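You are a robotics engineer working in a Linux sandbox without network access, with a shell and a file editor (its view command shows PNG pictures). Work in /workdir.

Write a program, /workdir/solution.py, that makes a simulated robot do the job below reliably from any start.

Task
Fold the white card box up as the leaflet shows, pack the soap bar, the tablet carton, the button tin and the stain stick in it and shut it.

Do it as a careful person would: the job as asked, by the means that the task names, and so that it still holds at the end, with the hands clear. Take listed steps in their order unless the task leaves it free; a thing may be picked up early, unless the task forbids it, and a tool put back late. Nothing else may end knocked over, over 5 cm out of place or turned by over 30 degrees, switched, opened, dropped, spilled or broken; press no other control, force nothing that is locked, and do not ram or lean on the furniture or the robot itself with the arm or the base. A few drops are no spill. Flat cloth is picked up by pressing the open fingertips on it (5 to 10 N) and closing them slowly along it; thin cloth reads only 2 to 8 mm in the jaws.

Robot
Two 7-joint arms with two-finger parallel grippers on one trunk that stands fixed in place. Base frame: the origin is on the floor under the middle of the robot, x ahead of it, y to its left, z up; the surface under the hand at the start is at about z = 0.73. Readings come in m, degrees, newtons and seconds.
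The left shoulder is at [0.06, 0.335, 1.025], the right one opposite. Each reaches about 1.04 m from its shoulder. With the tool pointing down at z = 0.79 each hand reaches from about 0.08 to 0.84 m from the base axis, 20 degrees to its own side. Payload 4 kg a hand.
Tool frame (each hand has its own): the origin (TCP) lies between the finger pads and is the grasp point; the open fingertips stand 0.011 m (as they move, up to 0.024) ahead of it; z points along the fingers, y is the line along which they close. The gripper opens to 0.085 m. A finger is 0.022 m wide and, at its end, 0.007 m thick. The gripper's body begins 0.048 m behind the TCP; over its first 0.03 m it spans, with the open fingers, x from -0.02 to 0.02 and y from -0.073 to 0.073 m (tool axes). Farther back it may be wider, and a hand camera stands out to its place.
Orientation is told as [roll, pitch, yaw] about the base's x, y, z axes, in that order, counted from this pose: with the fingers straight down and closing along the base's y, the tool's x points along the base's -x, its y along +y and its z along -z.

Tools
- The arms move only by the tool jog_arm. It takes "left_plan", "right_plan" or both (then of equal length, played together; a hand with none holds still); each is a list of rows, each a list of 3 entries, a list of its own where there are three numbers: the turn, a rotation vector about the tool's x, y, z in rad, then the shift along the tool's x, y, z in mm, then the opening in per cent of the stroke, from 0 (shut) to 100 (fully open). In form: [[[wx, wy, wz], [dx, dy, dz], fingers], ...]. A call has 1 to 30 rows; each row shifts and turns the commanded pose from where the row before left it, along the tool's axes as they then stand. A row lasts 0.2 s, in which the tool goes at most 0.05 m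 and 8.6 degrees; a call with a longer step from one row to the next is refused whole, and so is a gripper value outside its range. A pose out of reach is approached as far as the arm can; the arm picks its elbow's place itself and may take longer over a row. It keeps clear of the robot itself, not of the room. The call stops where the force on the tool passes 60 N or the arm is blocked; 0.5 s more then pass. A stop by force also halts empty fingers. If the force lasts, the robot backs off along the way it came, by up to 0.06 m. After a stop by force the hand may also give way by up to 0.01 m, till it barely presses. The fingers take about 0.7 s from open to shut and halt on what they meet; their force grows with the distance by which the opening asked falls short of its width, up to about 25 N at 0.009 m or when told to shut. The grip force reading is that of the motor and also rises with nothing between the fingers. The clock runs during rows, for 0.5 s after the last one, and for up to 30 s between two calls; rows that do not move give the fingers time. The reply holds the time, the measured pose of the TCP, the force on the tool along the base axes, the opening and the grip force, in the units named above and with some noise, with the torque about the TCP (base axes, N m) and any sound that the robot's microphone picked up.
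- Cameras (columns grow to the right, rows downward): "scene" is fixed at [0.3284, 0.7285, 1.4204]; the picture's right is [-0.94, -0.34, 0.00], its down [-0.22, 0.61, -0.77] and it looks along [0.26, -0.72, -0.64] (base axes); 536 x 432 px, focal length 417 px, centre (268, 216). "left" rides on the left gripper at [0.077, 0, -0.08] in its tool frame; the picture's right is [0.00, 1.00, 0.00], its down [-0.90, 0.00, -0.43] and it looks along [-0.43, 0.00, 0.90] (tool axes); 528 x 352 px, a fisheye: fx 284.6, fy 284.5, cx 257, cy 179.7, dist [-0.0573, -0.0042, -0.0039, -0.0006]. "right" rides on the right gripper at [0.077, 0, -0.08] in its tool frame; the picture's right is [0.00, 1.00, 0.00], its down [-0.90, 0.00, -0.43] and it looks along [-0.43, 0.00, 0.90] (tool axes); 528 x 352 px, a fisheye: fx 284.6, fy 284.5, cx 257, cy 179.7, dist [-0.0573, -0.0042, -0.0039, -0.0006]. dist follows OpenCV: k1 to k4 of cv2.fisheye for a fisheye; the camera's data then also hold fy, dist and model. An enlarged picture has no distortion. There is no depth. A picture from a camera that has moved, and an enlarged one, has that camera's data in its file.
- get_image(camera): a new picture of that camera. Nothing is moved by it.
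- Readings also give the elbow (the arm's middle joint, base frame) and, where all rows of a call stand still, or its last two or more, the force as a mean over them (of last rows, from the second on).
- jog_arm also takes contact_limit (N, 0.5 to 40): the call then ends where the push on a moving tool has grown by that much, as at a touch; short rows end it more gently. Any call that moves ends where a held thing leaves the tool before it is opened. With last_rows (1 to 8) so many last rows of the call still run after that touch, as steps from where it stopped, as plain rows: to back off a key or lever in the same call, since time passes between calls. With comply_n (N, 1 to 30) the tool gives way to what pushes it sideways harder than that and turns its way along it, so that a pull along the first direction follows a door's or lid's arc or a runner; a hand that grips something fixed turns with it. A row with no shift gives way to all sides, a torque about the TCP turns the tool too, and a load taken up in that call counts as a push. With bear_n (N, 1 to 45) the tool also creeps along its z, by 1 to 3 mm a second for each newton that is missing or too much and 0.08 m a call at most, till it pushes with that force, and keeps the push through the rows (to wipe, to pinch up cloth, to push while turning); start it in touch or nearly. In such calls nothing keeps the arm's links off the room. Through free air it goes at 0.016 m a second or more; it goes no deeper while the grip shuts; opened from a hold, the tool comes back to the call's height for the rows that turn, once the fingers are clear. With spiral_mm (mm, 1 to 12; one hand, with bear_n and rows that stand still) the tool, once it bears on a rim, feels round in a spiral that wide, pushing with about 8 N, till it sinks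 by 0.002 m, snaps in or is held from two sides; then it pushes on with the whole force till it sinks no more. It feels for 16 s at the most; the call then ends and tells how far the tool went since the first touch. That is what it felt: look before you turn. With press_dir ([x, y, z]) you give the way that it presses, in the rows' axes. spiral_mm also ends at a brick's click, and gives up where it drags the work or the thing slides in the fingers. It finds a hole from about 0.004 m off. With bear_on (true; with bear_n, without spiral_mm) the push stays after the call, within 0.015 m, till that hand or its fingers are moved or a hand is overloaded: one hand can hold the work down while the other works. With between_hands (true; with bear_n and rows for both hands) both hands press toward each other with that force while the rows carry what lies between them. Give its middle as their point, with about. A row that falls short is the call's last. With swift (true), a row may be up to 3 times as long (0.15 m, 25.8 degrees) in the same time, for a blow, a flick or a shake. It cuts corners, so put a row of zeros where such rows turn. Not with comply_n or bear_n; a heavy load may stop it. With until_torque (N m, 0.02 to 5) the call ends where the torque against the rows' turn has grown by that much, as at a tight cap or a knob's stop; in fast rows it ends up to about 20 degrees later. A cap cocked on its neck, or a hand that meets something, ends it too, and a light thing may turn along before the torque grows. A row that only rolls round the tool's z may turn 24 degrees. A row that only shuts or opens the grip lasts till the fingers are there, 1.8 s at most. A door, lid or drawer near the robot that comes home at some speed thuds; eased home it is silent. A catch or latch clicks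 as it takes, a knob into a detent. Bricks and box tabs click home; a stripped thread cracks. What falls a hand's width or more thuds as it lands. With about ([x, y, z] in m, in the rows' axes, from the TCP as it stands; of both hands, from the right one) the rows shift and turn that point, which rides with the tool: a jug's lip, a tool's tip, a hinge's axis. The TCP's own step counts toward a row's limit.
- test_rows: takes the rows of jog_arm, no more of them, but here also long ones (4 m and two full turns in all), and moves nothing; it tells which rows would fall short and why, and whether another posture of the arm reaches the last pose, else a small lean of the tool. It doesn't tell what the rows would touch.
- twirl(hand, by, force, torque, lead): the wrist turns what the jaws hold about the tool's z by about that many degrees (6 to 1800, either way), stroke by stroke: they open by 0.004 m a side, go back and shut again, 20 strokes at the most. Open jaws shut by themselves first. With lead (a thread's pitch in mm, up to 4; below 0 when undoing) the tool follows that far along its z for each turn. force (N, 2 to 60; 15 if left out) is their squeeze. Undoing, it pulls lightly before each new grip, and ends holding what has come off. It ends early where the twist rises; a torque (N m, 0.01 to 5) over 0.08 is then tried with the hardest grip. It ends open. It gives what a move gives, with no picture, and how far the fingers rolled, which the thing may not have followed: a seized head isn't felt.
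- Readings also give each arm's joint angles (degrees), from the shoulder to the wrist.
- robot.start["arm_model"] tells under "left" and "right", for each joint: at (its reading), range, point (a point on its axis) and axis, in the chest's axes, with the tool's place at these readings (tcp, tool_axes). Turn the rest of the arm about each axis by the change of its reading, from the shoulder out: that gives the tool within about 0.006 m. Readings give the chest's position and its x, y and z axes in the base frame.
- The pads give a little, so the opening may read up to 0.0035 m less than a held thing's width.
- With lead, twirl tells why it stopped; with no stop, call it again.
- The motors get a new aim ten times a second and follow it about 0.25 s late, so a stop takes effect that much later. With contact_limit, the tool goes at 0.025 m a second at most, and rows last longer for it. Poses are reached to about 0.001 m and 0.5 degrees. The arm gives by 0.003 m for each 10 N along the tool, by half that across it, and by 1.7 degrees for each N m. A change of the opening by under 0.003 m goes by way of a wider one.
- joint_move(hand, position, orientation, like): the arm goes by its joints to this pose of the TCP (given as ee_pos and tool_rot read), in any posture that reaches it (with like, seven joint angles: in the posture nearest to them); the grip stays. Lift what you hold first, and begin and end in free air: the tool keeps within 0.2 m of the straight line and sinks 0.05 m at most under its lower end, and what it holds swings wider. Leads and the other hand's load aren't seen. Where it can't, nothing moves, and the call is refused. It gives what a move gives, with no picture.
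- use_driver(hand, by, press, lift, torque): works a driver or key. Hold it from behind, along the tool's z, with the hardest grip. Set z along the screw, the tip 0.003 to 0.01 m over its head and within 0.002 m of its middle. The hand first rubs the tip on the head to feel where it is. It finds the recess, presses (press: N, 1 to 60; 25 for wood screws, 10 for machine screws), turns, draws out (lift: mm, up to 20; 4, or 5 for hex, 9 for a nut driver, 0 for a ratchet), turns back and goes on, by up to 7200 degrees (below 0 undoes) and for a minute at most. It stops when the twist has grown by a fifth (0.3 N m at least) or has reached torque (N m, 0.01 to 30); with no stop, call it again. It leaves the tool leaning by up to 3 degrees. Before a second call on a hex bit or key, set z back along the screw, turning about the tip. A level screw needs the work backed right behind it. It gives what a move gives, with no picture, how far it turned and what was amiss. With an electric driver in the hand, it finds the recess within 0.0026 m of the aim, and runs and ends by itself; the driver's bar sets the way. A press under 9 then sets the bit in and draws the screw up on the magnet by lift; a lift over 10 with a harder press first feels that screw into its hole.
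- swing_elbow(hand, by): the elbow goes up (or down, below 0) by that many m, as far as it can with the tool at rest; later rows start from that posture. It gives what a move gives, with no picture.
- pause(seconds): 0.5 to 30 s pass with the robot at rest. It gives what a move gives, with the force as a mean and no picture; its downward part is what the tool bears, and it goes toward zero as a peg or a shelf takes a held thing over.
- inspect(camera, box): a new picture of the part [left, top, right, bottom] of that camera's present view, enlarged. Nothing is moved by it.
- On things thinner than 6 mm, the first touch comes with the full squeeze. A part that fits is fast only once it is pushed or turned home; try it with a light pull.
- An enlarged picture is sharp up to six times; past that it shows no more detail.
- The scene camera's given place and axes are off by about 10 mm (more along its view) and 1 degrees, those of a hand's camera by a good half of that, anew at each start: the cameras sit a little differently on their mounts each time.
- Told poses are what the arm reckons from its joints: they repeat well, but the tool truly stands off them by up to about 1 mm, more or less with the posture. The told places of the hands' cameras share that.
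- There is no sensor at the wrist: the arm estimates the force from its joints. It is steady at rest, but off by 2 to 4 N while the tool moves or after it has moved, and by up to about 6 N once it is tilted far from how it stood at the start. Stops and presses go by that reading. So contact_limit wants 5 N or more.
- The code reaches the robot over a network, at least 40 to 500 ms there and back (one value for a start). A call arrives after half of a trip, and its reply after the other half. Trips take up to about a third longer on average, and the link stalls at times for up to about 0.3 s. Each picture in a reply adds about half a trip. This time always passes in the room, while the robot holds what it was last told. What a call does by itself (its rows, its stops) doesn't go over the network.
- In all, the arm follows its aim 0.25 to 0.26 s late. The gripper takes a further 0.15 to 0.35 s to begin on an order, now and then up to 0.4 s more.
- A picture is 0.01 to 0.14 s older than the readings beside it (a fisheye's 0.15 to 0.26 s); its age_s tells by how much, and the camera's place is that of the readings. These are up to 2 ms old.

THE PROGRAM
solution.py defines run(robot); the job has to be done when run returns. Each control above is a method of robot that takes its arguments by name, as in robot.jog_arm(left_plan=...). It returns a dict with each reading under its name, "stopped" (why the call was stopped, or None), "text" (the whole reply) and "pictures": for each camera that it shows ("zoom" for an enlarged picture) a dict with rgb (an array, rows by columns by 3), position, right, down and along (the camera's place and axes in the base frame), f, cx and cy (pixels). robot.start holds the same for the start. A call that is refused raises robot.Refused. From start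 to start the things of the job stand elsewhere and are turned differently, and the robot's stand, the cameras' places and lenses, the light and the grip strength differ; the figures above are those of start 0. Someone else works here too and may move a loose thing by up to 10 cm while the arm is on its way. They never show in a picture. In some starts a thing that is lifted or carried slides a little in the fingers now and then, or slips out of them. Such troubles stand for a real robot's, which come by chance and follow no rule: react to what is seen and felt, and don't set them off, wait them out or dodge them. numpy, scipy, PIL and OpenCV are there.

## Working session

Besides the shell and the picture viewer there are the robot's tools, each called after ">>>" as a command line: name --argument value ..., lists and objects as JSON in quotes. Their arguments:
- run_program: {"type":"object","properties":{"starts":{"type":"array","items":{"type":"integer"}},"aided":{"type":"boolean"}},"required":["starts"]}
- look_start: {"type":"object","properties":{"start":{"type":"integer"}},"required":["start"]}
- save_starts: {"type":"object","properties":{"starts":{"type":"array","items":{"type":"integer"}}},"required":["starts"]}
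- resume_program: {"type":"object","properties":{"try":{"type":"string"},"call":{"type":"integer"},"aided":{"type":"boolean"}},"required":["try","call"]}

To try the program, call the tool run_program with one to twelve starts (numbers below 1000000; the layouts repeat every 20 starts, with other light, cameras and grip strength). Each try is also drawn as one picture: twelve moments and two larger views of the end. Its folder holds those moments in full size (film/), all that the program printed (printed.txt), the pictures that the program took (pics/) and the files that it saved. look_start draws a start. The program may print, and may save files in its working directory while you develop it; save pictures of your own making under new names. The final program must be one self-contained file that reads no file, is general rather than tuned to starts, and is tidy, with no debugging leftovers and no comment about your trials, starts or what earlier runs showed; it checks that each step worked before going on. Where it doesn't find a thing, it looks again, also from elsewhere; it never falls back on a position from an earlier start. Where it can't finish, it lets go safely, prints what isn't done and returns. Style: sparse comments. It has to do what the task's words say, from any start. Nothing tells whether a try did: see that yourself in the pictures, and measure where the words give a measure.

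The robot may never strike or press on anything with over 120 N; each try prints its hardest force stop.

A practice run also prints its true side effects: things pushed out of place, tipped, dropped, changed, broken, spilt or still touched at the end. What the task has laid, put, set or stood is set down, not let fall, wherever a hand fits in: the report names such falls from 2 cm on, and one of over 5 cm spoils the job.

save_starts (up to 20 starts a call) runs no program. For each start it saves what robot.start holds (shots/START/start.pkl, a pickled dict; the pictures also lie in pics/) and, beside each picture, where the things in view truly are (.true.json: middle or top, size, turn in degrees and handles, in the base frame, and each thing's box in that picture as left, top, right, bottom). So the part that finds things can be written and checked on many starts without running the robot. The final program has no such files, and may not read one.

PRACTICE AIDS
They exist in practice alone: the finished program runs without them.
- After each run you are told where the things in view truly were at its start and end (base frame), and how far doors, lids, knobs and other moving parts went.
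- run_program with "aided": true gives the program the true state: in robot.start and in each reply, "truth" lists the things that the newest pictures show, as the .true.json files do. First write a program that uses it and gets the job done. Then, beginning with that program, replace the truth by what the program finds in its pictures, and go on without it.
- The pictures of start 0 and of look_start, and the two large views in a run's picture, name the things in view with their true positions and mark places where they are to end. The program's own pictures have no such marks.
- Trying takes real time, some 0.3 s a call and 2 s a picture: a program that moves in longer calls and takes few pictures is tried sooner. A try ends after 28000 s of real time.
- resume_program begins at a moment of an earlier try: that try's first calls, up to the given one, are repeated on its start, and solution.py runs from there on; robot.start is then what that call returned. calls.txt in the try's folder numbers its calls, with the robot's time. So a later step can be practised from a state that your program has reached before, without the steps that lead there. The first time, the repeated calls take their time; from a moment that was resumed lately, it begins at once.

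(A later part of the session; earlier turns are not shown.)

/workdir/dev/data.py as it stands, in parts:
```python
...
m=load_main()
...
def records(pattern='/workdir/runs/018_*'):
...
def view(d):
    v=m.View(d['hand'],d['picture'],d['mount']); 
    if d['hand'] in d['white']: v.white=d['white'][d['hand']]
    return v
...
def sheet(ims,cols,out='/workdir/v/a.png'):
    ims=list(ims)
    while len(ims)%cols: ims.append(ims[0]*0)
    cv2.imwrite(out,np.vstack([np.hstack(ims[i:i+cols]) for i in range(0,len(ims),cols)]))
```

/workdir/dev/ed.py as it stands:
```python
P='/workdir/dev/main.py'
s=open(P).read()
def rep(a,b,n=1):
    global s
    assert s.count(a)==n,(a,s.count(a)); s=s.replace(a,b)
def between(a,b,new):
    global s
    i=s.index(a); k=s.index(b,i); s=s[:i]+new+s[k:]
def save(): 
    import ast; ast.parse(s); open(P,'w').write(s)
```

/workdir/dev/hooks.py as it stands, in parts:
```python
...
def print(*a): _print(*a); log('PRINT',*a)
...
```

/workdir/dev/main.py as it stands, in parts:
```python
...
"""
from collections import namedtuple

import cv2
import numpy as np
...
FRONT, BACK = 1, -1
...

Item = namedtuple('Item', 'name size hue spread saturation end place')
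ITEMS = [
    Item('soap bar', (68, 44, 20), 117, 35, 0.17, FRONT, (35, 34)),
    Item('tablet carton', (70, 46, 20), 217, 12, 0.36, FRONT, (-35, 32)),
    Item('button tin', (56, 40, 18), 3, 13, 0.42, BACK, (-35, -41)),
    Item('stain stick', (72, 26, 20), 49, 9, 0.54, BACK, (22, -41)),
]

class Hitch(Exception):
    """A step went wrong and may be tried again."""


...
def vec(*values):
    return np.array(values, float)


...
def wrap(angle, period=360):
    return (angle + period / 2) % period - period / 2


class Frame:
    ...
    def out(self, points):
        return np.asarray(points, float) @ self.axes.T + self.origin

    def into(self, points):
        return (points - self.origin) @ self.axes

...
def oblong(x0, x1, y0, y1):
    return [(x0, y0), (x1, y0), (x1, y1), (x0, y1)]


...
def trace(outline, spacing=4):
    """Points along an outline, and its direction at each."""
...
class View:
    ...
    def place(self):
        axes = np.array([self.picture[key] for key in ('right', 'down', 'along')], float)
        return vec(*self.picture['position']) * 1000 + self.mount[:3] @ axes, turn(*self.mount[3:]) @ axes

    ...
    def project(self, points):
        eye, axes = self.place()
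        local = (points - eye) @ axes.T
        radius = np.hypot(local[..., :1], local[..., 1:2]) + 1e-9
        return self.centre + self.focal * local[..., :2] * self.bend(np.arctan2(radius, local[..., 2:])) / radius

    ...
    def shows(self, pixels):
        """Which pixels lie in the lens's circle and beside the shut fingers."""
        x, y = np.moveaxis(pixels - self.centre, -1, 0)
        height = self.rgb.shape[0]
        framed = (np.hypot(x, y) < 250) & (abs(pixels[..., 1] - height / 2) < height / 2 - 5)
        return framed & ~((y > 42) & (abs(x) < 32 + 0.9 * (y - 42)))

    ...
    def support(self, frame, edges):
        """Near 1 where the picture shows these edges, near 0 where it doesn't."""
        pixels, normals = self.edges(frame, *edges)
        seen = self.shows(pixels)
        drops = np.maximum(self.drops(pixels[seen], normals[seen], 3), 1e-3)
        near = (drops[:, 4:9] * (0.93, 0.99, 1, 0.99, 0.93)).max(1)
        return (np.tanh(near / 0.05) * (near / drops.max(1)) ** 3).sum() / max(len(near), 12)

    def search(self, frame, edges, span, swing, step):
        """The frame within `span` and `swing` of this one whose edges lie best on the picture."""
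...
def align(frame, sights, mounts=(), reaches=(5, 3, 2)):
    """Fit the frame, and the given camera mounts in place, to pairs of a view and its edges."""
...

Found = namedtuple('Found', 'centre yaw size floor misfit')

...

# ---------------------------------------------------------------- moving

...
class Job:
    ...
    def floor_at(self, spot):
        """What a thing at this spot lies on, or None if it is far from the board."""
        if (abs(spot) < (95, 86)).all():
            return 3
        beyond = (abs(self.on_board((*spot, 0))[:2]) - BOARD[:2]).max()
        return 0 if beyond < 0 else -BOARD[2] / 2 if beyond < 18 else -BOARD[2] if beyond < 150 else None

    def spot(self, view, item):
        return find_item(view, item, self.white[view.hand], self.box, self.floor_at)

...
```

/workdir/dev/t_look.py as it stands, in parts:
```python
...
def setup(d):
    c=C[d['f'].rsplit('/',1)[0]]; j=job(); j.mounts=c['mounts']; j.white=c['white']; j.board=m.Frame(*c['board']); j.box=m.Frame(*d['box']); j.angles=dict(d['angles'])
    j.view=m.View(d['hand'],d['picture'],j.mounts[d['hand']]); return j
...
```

View /workdir/v/a.png

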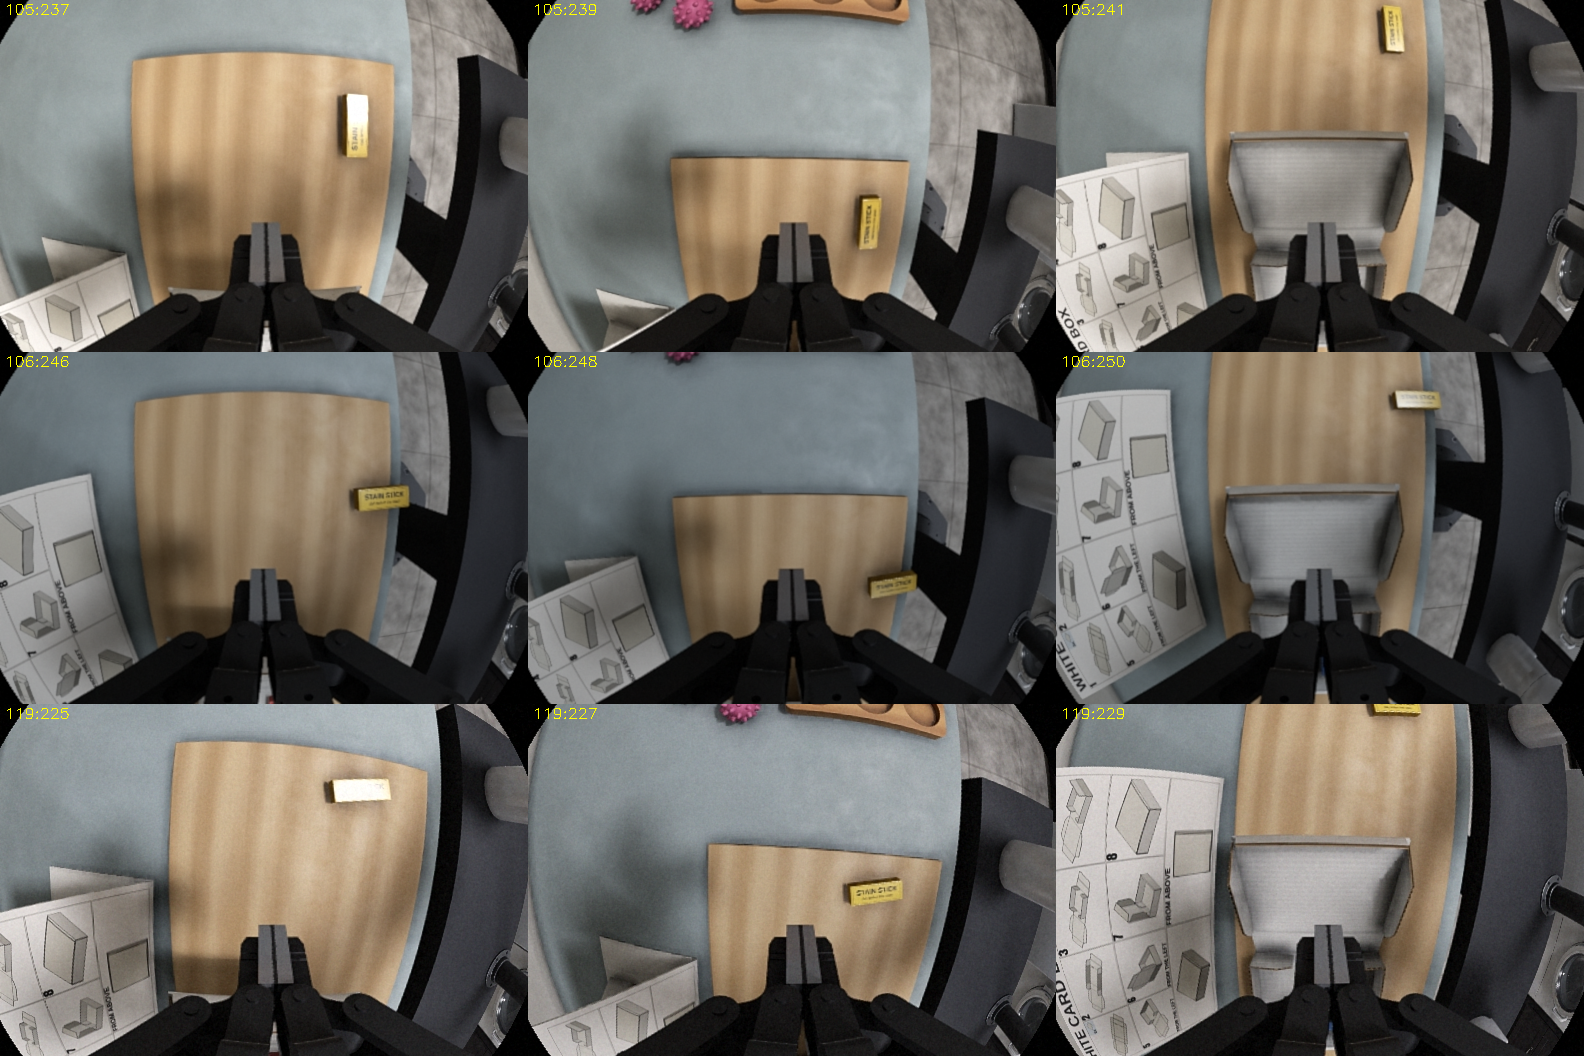

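```bash
cd /workdir; for s in 101 102 105 106 110 113 115 116 118 119; do echo -n "$s: "; grep "floor 3" runs/018_start$s/log.txt | awk '{print $1,$3,$4,$6}' | sort -u -k1,1 | tr '\n' ';'; echo; done; sed -n '/STEP packing the soap/,/floor 3/p' runs/018_start115/log.txt | cut -c1-150; sed -n '/STEP packing the button/,/STEP packing the stain/p' runs/018_start116/log.txt | cut -c1-170
```

```text
101: button [-30.9 -36.9] 88;soap [37.8 39.4] 89;stain [24.2 -39.6] 91;tablet [-33.2 34.3] 89;
102: button [-33.5 -41.0] 89;soap [35.3 33.4] 90;tablet [-33.4 32.0] 89;
105: button [-31.0 -38.7] 93;soap [35.4 35.8] 88;tablet [-34.4 31.9] 89;
106: button [-33.2 -40.5] 92;soap [34.2 34.8] 91;tablet [-34.9 36.8] 90;
110: button [-33.9 -42.1] 88;soap [35.0 35.5] 91;tablet [-34.3 32.0] 89;
113: button [-35.6 -39.9] 87;soap [33.7 36.1] 89;stain [23.0 -42.9] 92;tablet [-33.7 32.1] 91;
115: soap [34.7 39.7] 91;
116: button [-32.7 -39.6] 90;soap [34.1 33.0] 92;tablet [-34.5 30.4] 92;
118: button [-32.7 -40.4] 88;soap [35.3 31.9] 91;stain [26.3 -41.4] 89;tablet [-34.1 33.2] 89;
119: button [-33.7 -39.0] 91;soap [32.9 34.3] 91;tablet [-35.5 31.8] 89;
STEP packing the soap bar #186
     soap bar [-181.5 234.2] yaw 2  floor 0 misfit 2.9 err [-1.7 -0.6 3.9]
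     soap bar [-181.5 234.2] yaw 2  floor 0 misfit 2.9 err [-1.7 -0.6 3.9]
     #187 pick l[-183.3 235.1 65.6] e[-1.7 0.9 0.6] F[-0.5 0.7 0.8] w59.2 wt=87 flap=63 fw=94
     soap bar [-182.0 234.2] yaw 177  floor 0 misfit 1.4 err [-2.2 -0.7 -0.5]
     #189 pick l[-184.2 234.4 32.9] e[-2.0 0.2 0.9] F[0.2 -0.2 -0.8] w59.2 wt=87 flap=63 fw=94
     #190 pick l[-183.6 234.1 9.2] e[-1.5 -0.1 0.3] F[-1.9 0.5 0.3] w59.2 wt=87 flap=63 fw=94
     #191 grip l[-184.3 234.2 4.7] e[-1.7 -0.0 0.4] F[-1.5 1.3 1.5] w44.0 wt=87 flap=63 fw=94
     #192 put_in l[-183.5 234.2 25.6] e[-0.9 -0.0 1.3] F[-1.0 0.4 -1.3] w44.0 wt=87 flap=63 fw=94
     #193 travel l[34.2 35.2 78.0] e[-0.8 1.2 -0.0] F[-1.4 2.5 0.6] w44.0 wt=87 flap=63
     #194 put_in l[34.1 35.1 30.9] e[-0.9 1.1 -0.1] F[-0.5 0.4 1.1] w44.0 wt=87 flap=63
     #195 put_in l[34.5 34.9 8.3] e[-0.5 0.9 1.3] F[-2.8 0.7 3.6] w44.0 wt=87 bw=32
     #196 grip l[34.0 35.3 9.7] e[-1.0 1.0 -0.6] F[-3.1 -1.7 1.3] w53.2 wt=87 bw=32
     #197 put_in l[34.1 34.6 100.8] e[-0.9 0.4 0.5] F[0.0 1.0 -2.0] w53.2 wt=87 flap=63
     #198 photograph l[-53.7 -25.0 261.9] e[0.1 0.0 -0.3] F[-0.5 -0.3 -2.4] w0.0 wt=87 flap=63 fw=94
  #199 t=431 look sup 0.67 moved [0.1 -0.3 -0.1] err [-0.0 0.7 0.4 0.2] wt=87 flap=63 fw=94
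     soap bar [34.7 39.7] yaw 91  floor 3 misfit 1.4 err [0.6 -0.5 0.2]
STEP packing the button tin #257
     #258 travel l[-32.7 299.3 173.1] e[-2.6 -0.8 3.1] F[0.6 0.4 1.4] w0.0 wt=86 iw=93 flap=64 nw=93 fw=95
     #259 photograph r[0.7 -374.7 215.1] e[0.6 1.6 2.9] F[0.0 1.3 2.3] w0.0 wt=86 iw=93 bw=33 flap=64 nw=93 fw=95
     button tin [88.1 -535.0] yaw 178  floor -6 misfit 2.5 err [1.0 1.8 0.0]
     #261 pick r[89.5 -533.9 65.6] e[1.2 1.2 2.6] F[-0.4 0.1 0.7] w55.6 wt=86 iw=93 flap=64
     button tin [87.0 -534.4] yaw 179  floor -6 misfit 2.5 err [-0.2 2.3 0.4]
     #263 pick r[87.7 -532.8 27.5] e[0.7 1.7 3.5] F[1.3 0.3 0.8] w55.6 wt=86 iw=93 flap=64
     #264 pick r[88.3 -533.0 3.7] e[1.3 1.5 2.1] F[1.2 -2.1 2.2] w55.6 wt=86 iw=93 flap=64
     #265 grip r[90.3 -533.9 7.9] e[3.2 0.7 10.4] F[0.1 -1.1 11.2] w32.4 wt=86 iw=93 flap=64
   !! #266 ['stopped in row 2 (right hand): the held thing left the tool; the commanded pose is now the measured one']
     #266 put_in r[87.0 -531.9 15.8] e[0.0 0.0 0.0] F[0.6 -0.8 1.1] w26.4 wt=86 iw=93 flap=64
PRINT packing the button tin: stopped in row 2 (right hand): the held thing left the tool; the commanded pose is now the measured one
     #267 withdraw l[-32.5 299.0 200.1] e[-2.4 -1.1 3.3] F[0.9 0.3 0.2] w0.0 wt=86 iw=93 flap=64
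   !! #268 ["stopped in row 4 (right hand): the force on the tool changed by as much as was asked; the commanded pose now lies on the row's line, as far along as the tool
     #268 withdraw r[87.8 -532.4 9.7] e[0.0 0.0 0.0] F[-0.2 -1.8 4.4] w26.4 wt=86 iw=93 flap=64
     #269 grip r[87.9 -532.4 11.5] e[0.1 0.0 0.0] F[-0.3 -1.2 2.8] w42.4 wt=86 iw=93 flap=64
     #270 withdraw r[87.3 -532.0 120.8] e[-0.6 0.4 -0.7] F[1.6 -0.4 1.6] w42.4 wt=86 iw=93 flap=64
     #271 travel r[-31.0 -409.7 169.1] e[-1.2 0.4 -0.9] F[0.4 -1.7 1.7] w0.0 wt=86 iw=93 bw=33 flap=64 nw=93 fw=95
     #272 photograph l[-53.9 -27.0 264.0] e[-0.2 -2.1 1.8] F[1.3 -0.2 1.5] w0.0 wt=86 iw=93 flap=64 nw=93 nsbe=93 fw=95
  #273 t=614 look sup 0.69 moved [-0.1 0.0 0.1] err [0.7 2.1 0.1 -0.3] wt=86 iw=93 flap=64 nw=93 nsbe=93 fw=95
     #274 travel l[-33.2 299.7 172.9] e[-3.1 -0.3 2.9] F[0.3 -0.6 -0.1] w0.0 wt=86 iw=93 bw=33 flap=64 nw=93 fw=95
     #275 photograph r[-0.3 -376.9 211.6] e[-0.3 -0.6 -0.6] F[-0.6 -0.3 1.0] w0.0 wt=86 iw=93 bw=33 flap=64 nw=93 fw=95
     button tin [86.5 -536.1] yaw 178  floor -6 misfit 2.4 err [0.8 1.8 0.1]
     #277 pick r[86.3 -536.3 61.9] e[-0.2 -0.1 -1.1] F[0.7 0.3 1.2] w55.6 wt=86 iw=93 flap=64
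     button tin [85.7 -535.9] yaw 179  floor -6 misfit 2.4 err [-0.0 2.0 0.7]
     #279 pick r[85.1 -535.2 23.6] e[-0.6 0.8 -0.4] F[-1.4 -1.7 1.5] w55.6 wt=86 iw=93 flap=64
     #280 pick r[85.3 -535.6 0.5] e[-0.4 0.4 -1.1] F[0.9 -1.6 2.1] w55.6 wt=86 iw=93 flap=64
     #281 grip r[86.4 -534.5 -1.5] e[0.6 1.4 1.0] F[0.7 1.5 4.3] w43.6 wt=86 iw=93 flap=64
     #282 put_in r[85.6 -536.3 17.6] e[-0.1 -0.4 0.1] F[0.8 -1.2 -0.5] w43.6 wt=86 iw=93 flap=64
     #283 travel r[-36.0 -41.3 76.3] e[-1.0 -0.2 -0.7] F[0.7 -1.1 1.7] w43.6 wt=86 iw=93 bw=33 nsbe=93 fsbe=93
     #284 put_in r[-36.2 -41.0 28.8] e[-1.2 -0.0 -1.2] F[0.0 0.3 3.5] w43.6 wt=86 iw=93 bw=33 nsbe=93 fsbe=93
   !! #285 ["stopped in row 6 (right hand): the force on the tool changed by as much as was asked; the commanded pose now lies on the row's line, as far along as the tool
     #285 put_in r[-36.2 -41.3 13.3] e[0.0 0.0 0.0] F[1.3 0.8 4.5] w43.6 wt=86 iw=93 bw=33 nsbe=93 fsbe=93
     #286 grip r[-36.2 -41.3 16.9] e[0.0 0.0 0.0] F[1.3 -0.3 4.0] w52.4 wt=86 iw=93 bw=33 nsbe=93 fsbe=93
     #287 put_in r[-35.6 -41.7 106.8] e[0.6 -0.3 -0.1] F[0.5 -0.7 2.2] w52.4 wt=86 iw=93 bw=33 nw=93 nsbe=93 fsbe=93
     #288 travel r[-28.7 -410.6 169.8] e[1.3 -0.6 -0.2] F[0.3 0.6 1.8] w0.0 wt=86 iw=93 bw=33 flap=64 nw=93 fw=95
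     #289 photograph l[-54.5 -27.0 264.2] e[-0.6 -2.1 2.0] F[0.8 0.4 0.1] w0.0 wt=86 iw=93 flap=64 nw=93 nsbe=93 fw=95
  #290 t=652 look sup 0.59 moved [0.2 -0.1 0.0] err [1.0 2.0 0.1 -0.3] wt=86 iw=93 flap=64 nw=93 nsbe=93 fw=95
     button tin [-32.7 -39.6] yaw 90  floor 3 misfit 2.5 err [1.5 2.4 1.0]
STEP packing the stain stick #290
```

```bash
cd /workdir; cat > /tmp/l.py <<'E'
import sys; sys.path.insert(0,'dev')
from data import *
R=records(); D={d['id']:d for d in R}; ims=[]
P={'soap bar':(120,60,.12),'tablet carton':(217,22,.3),'button tin':(2,22,.25),'stain stick':(52,13,.22)}
def layer(v,n):
    rgb=(v.rgb/v.white*200+15)
    h,s,_=cv2.split(cv2.cvtColor(np.float32(rgb),cv2.COLOR_RGB2HSV)); hue,sp,sat=P[n]
    c=np.clip(2-2*abs(m.wrap(h-hue))/sp,0,1)*np.minimum(s/sat,1)
    g=np.clip((rgb.min(2)/215-.85)/.15,0,1)
    return c,g
for i,n in [('101:219',0),('109:185',0),('116:184',0),('102:290',3),('110:327',3),('116:350',3),('105:237',3),('106:246',3),('106:250',3),('119:225',3),('106:222',1),('116:261',2),('118:%s'%[d['id'][-3:] for d in R if d['id'][:3]=='118' and d['who']=='look'][-2],3),('116:%s'%[d['id'][-3:] for d in R if d['id'][:3]=='116' and d['who']=='pick' and 'carton' in d['step']][0],1),('106:222',0)]:
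    d=D.get(i) or min((d for d in R if d['id'][:3]==i[:3] and d['who']!='look'),key=lambda d:abs(int(d['id'][-3:])-int(i[-3:]))); v=view(d); c,g=layer(v,m.ITEMS[n].name)
    im=np.uint8(np.dstack([g*255,c*255,v.rgb.mean(2)*.5])); cv2.putText(im,d['id']+' w%d'%v.white.mean(),(4,14),0,.5,(255,255,255)); ims.append(im)
sheet(ims,3)
E
python3 /tmp/l.py
```

```text
(no output)
```

View /workdir/v/a.png

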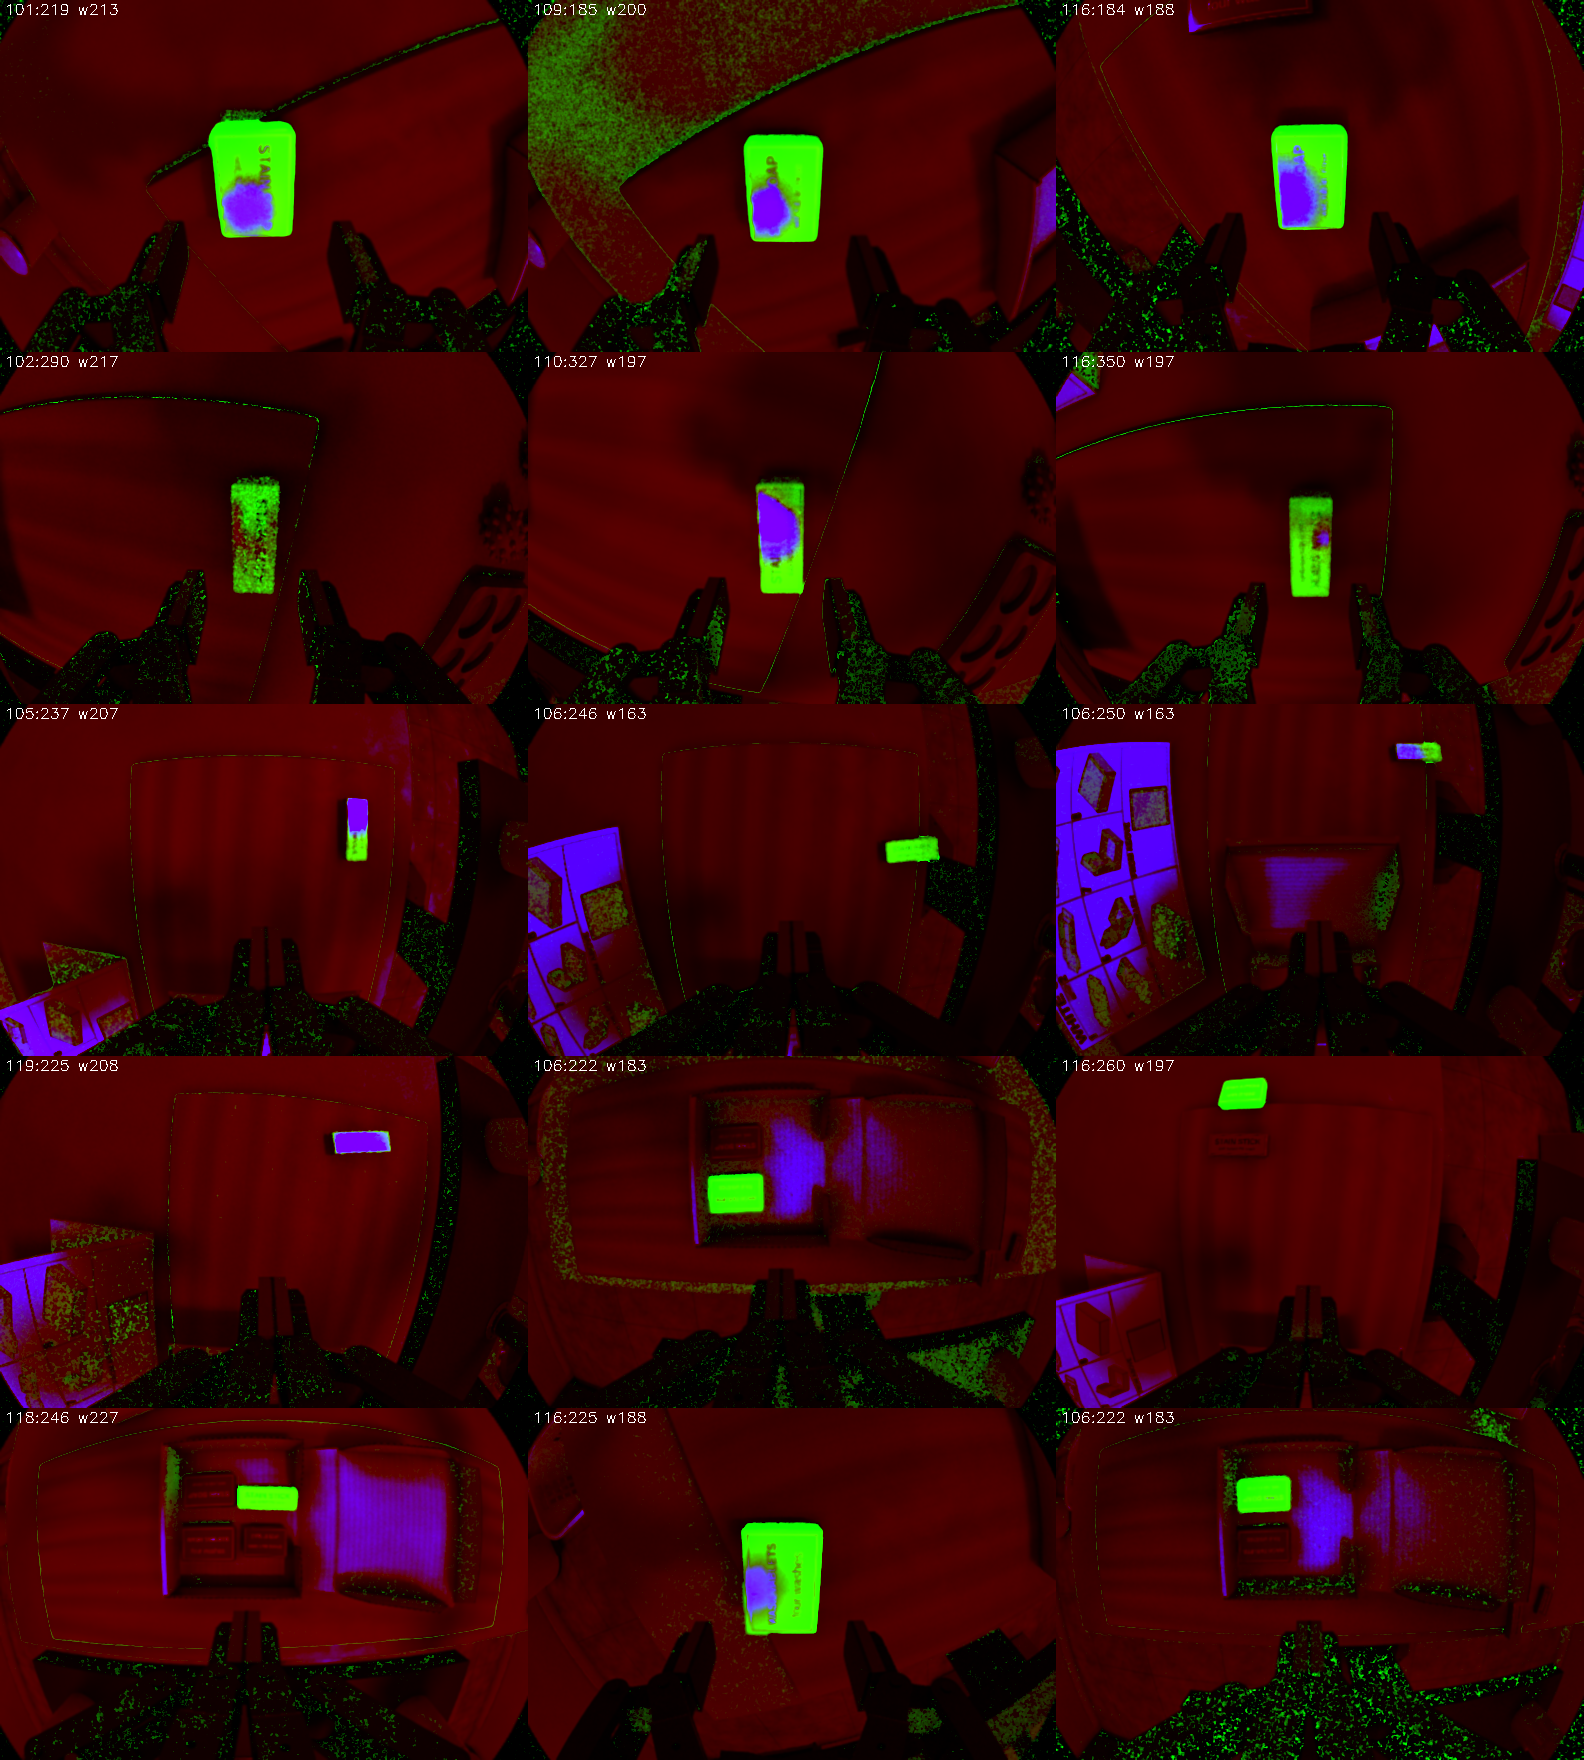

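```bash
cd /workdir; cat > /tmp/l.py <<'E'
import sys; sys.path.insert(0,'dev')
from data import *
import collections
R=records(); S=collections.defaultdict(lambda:collections.defaultdict(list))
for d in R:
    if d['hand'] not in d['white'] or not d['board']: continue
    v=view(d); rgb=cv2.GaussianBlur(v.rgb,(0,0),.8)/v.white*200+15; hsv=cv2.cvtColor(np.float32(rgb),cv2.COLOR_RGB2HSV); B=m.Frame(*d['board'])
    def samp(P):
        px=v.project(P); px=px[v.shows(px)&(px[:,1]<200)]; return hsv[np.int32(px[:,1]),np.int32(px[:,0])]
    key=(d['id'][:3],d['hand'])
    if d['who'] in('seek','pick'):
        S[key]['wood'].append(samp(B.out([(x,y*d['hand'],0) for x in range(-150,151,8) for y in range(290,430,8)])))
        S[key]['table'].append(samp(B.out([(x,y*d['hand'],-12) for x in range(-150,151,8) for y in range(470,520,8)])))
        t=d['T'].get('stain stick')
        if t: f=m.Frame(np.array(t['centre'])*1000,t['yaw']); S[key]['stick'].append(samp(f.out([(a*32,b*11,10) for a in np.linspace(-1,1,15) for b in (-1,1)])))
for k,v in S.items():
    o=[]
    for n in('wood','stick','table'):
        a=np.concatenate(v[n]) if v[n] else []
        if len(a)<20: continue
        if n=='wood': a=a[(a[:,0]>15)&(a[:,0]<41)&(a[:,1]>.15)]
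        o.append('%s h%s s%s'%(n,np.percentile(a[:,0],[10,50,90]).round(0).astype(int),np.percentile(a[:,1],[10,50,90]).round(2)))
    print(k,*o)
E
python3 /tmp/l.py
```

```text
('101', 1) wood h[33 34 36] s[0.25 0.29 0.34] table h[190 197 200] s[0.08 0.09 0.1 ]
('101', -1) wood h[33 34 36] s[0.24 0.28 0.34] stick h[46 48 49] s[0.56 0.59 0.63] table h[194 198 200] s[0.08 0.09 0.09]
('102', 1) wood h[32 33 34] s[0.27 0.31 0.36] table h[189 194 197] s[0.08 0.09 0.1 ]
('102', -1) wood h[32 33 35] s[0.26 0.3  0.35] stick h[41 45 48] s[0.12 0.57 0.63] table h[195 198 201] s[0.09 0.1  0.11]
('105', 1) wood h[32 33 34] s[0.29 0.33 0.37] table h[180 188 194] s[0.06 0.07 0.08]
('105', -1) wood h[32 33 35] s[0.28 0.32 0.36] stick h[42 46 58] s[0.03 0.31 0.45] table h[192 195 197] s[0.07 0.08 0.08]
('106', 1) wood h[31 32 34] s[0.28 0.32 0.36] table h[192 197 201] s[0.09 0.1  0.1 ]
('106', -1) wood h[32 33 35] s[0.27 0.31 0.35] stick h[40 45 47] s[0.12 0.4  0.55] table h[196 199 201] s[0.09 0.1  0.1 ]
('109', 1) wood h[33 34 36] s[0.29 0.33 0.38] table h[163 180 187] s[0.06 0.06 0.07]
('110', 1) wood h[33 34 36] s[0.25 0.28 0.31] table h[180 190 195] s[0.07 0.09 0.09]
('110', -1) wood h[33 34 36] s[0.26 0.31 0.36] stick h[42 45 49] s[0.07 0.49 0.61] table h[178 193 196] s[0.07 0.08 0.09]
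('113', 1) wood h[33 34 35] s[0.28 0.32 0.37] table h[176 187 192] s[0.06 0.07 0.08]
('113', -1) wood h[33 34 36] s[0.26 0.3  0.35] stick h[44 47 48] s[0.54 0.62 0.67] table h[191 194 197] s[0.08 0.09 0.09]
('115', 1)
('116', 1) wood h[33 34 36] s[0.26 0.31 0.37] table h[174 185 192] s[0.06 0.07 0.08]
('116', -1) wood h[33 35 37] s[0.25 0.31 0.36] stick h[42 47 49] s[0.38 0.56 0.61] table h[185 190 193] s[0.07 0.07 0.08]
('118', 1) wood h[33 35 38] s[0.24 0.28 0.33] table h[186 191 194] s[0.06 0.06 0.07]
('118', -1) wood h[35 37 38] s[0.23 0.27 0.33] stick h[48 49 57] s[0.17 0.59 0.64] table h[185 191 195] s[0.06 0.06 0.06]
('119', 1) wood h[33 34 36] s[0.25 0.29 0.33] table h[193 197 201] s[0.08 0.09 0.1 ]
('119', -1) wood h[33 35 37] s[0.22 0.26 0.31] stick h[41 48 50] s[0.04 0.42 0.5 ] table h[194 197 200] s[0.08 0.08 0.09]
```

```bash
cd /workdir; python3 - <<'E'
import sys; sys.path.insert(0,'dev')
from ed import *
between("Item = namedtuple","class Hitch",'''Item = namedtuple('Item', 'name size hues vivid end place')
ITEMS = [
    Item('soap bar', (68, 44, 20), (60, 175), 9, FRONT, (35, 31)),
    Item('tablet carton', (70, 46, 20), (197, 260), 6, FRONT, (-35, 28)),
    Item('button tin', (56, 40, 18), (-22, 24), 7, BACK, (-35, -44)),
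    Item('stain stick', (72, 26, 20), (37, 75), 3, BACK, (22, -43)),
]


''')
between("Found = namedtuple","# ---------------------------------------------------------------- moving",'''Found = namedtuple('Found', 'centre yaw size floor score')


def block(size):
    return vec(*[(x, y, z) for x, y in oblong(-0.5, 0.5, -0.5, 0.5) for z in (0, 1)]) * size


def fit_block(view, frame, size, span):
    """Fit the outline of a block that lies about at the frame. Gives its frame and its support."""
    def outline():
        eye = frame.into(view.place()[0])
        rays = block(size) - eye
        return trace(cv2.convexHull(np.float32(eye - rays * eye[2] / rays[:, 2:])[:, :2].copy())[:, 0], 3)

    frame = view.search(frame, outline(), span, 15, 3)
    for reaches in ((4,), (3, 2)):
        frame = align(frame, [(view, outline())], reaches=reaches)
    return frame, view.support(frame, outline())


def item_tints(view, item, white):
    """How much each pixel has the item's colour, and how much it is washed out by glare."""
    rgb = np.float32(view.rgb / white + 0.08)
    hue, saturation, value = cv2.split(cv2.cvtColor(rgb, cv2.COLOR_RGB2HSV))
    depth = np.ptp(item.hues) / 2 - abs(wrap(hue - np.mean(item.hues)))
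    colour = np.clip(saturation * np.minimum(value / 0.35, 1) * depth / item.vivid - 0.15, 0, 1)
    return np.float32(colour), np.clip((rgb.min(2) - 0.92) / 0.2, 0, 1)


def find_item(view, item, white, box, floor_at, expected=None):
    """Where the item lies in the box frame, if the view shows it."""
    colour, glare = item_tints(view, item, white)
    eye = box.into(view.place()[0])
    seeds = [(expected.centre, expected.yaw, 9)] if expected else []
    mask = np.uint8(cv2.GaussianBlur(colour, (0, 0), 2) > 0.4)
    blobs = sorted(cv2.findContours(mask, cv2.RETR_EXTERNAL, cv2.CHAIN_APPROX_NONE)[0], key=len, reverse=True)
    for blob in blobs[:6]:
        rays = view.rays(blob[:, 0]) @ box.axes
        centre, sides, yaw = cv2.minAreaRect(np.float32(eye + rays * (15 - eye[2]) / rays[:, 2:])[:, :2].copy())
        if min(sides) > 12 and 22 < max(sides) < 130:
            seeds += [(vec(*centre), yaw + quarter, 21) for quarter in (0, 90)]
    length, width, height = item.size
    best, tinted = Found(None, 0, None, 0, 0), copy(view)
    for size, doubt in ((item.size, 0), ((length, height, width), 0.1), ((width, height, length), 0.1)):
        for centre, yaw, span in seeds:
            floor = floor_at(centre)
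            if floor is None or best.score > 0.85:
                continue
            tinted.tint = 0.5 * (colour if floor > 0 else np.maximum(colour, glare))
            frame, score = fit_block(tinted, Frame(box.out((*centre, floor)), box.yaw + yaw), size, span)
            if score - doubt > best.score:
                best = Found(box.into(frame.origin)[:2], frame.yaw - box.yaw, size, floor, score - doubt)
    return best if best.score > 0.2 else None


''')
rep("from collections import namedtuple\n","from collections import namedtuple\nfrom copy import copy\n")
save()
E
cat > dev/t_item.py <<'E'
import sys; sys.path.insert(0,'dev')
from t_look import *
from multiprocessing import Pool
def one(d):
    j=setup(d); out=[]
    for it in m.ITEMS:
        if it.name not in d['step'] and not(d['who']=='look' and int(d['id'][-3:])%5==0): continue
        t0=time.time(); f=j.spot(j.view,it); t=d['T'].get(it.name); vis=0; e=None
        if t:
            F=m.Frame(np.array(t['centre'])*1000-(0,0,it.size[2]/2),t['yaw']); px=j.view.project(F.out(m.block(it.size)))
            vis=((px>2)&(px<(526,350))).all(1).mean() if d['who']=='pick' else j.view.shows(px).mean()
            if f: e=[*(j.box.out((*f.centre,0))-F.origin)[:2],m.wrap(f.yaw+j.box.yaw-t['yaw'],180)]
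        out.append((d['id'],d['who'],it.name,vis,f and (f.score,f.size==it.size,f.floor),e,time.time()-t0))
    return out
if __name__=='__main__':
    R=[d for d in records(*sys.argv[1:]) if 'packing' in d['step']]; seen=collections.Counter(); Q=[]
    for d in R:
        k=(d['id'][:3],d['who'],d['step'],tuple(np.round(np.array(d['picture']['position'])*30))); seen[k]+=1
        if seen[k]<=2: Q.append(d)
    with Pool(2) as p: O=sum(p.map(one,Q),[])
    print(len(Q),'time %.2f max %.2f'%(np.mean([o[6] for o in O]),max(o[6] for o in O)))
    G=collections.defaultdict(list)
    for i,who,n,vis,f,e,_ in O:
        good=f and e and np.hypot(*e[:2])<5 and abs(e[2])<6 and f[1]
        if good: G[(who,n)].append([*e,f[0]])
        if (f and not good and f[0]>.35) or (vis==1 and (not f or f[0]<.6)): print(i,who,n,'vis %.1f'%vis,f and np.round(f,2),e and np.round(e,1))
    for k,v in sorted(G.items()): v=np.array(v); print(k,len(v),'mean',v.mean(0).round(2),'sd',v.std(0).round(2),'min %.2f'%v[:,3].min())
E
export OMP_NUM_THREADS=1; time python3 dev/t_item.py
```

```text
Traceback (most recent call last):
  File "/workdir/dev/t_item.py", line 20, in <module>
    with Pool(2) as p: O=sum(p.map(one,Q),[])
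                             ~~~~~^^^^^^^
_pickle.PicklingError: Can't pickle <class 'm.Frame'>: import of module 'm' failed

real	0m1.037s
user	0m0.620s
sys	0m0.295s
```

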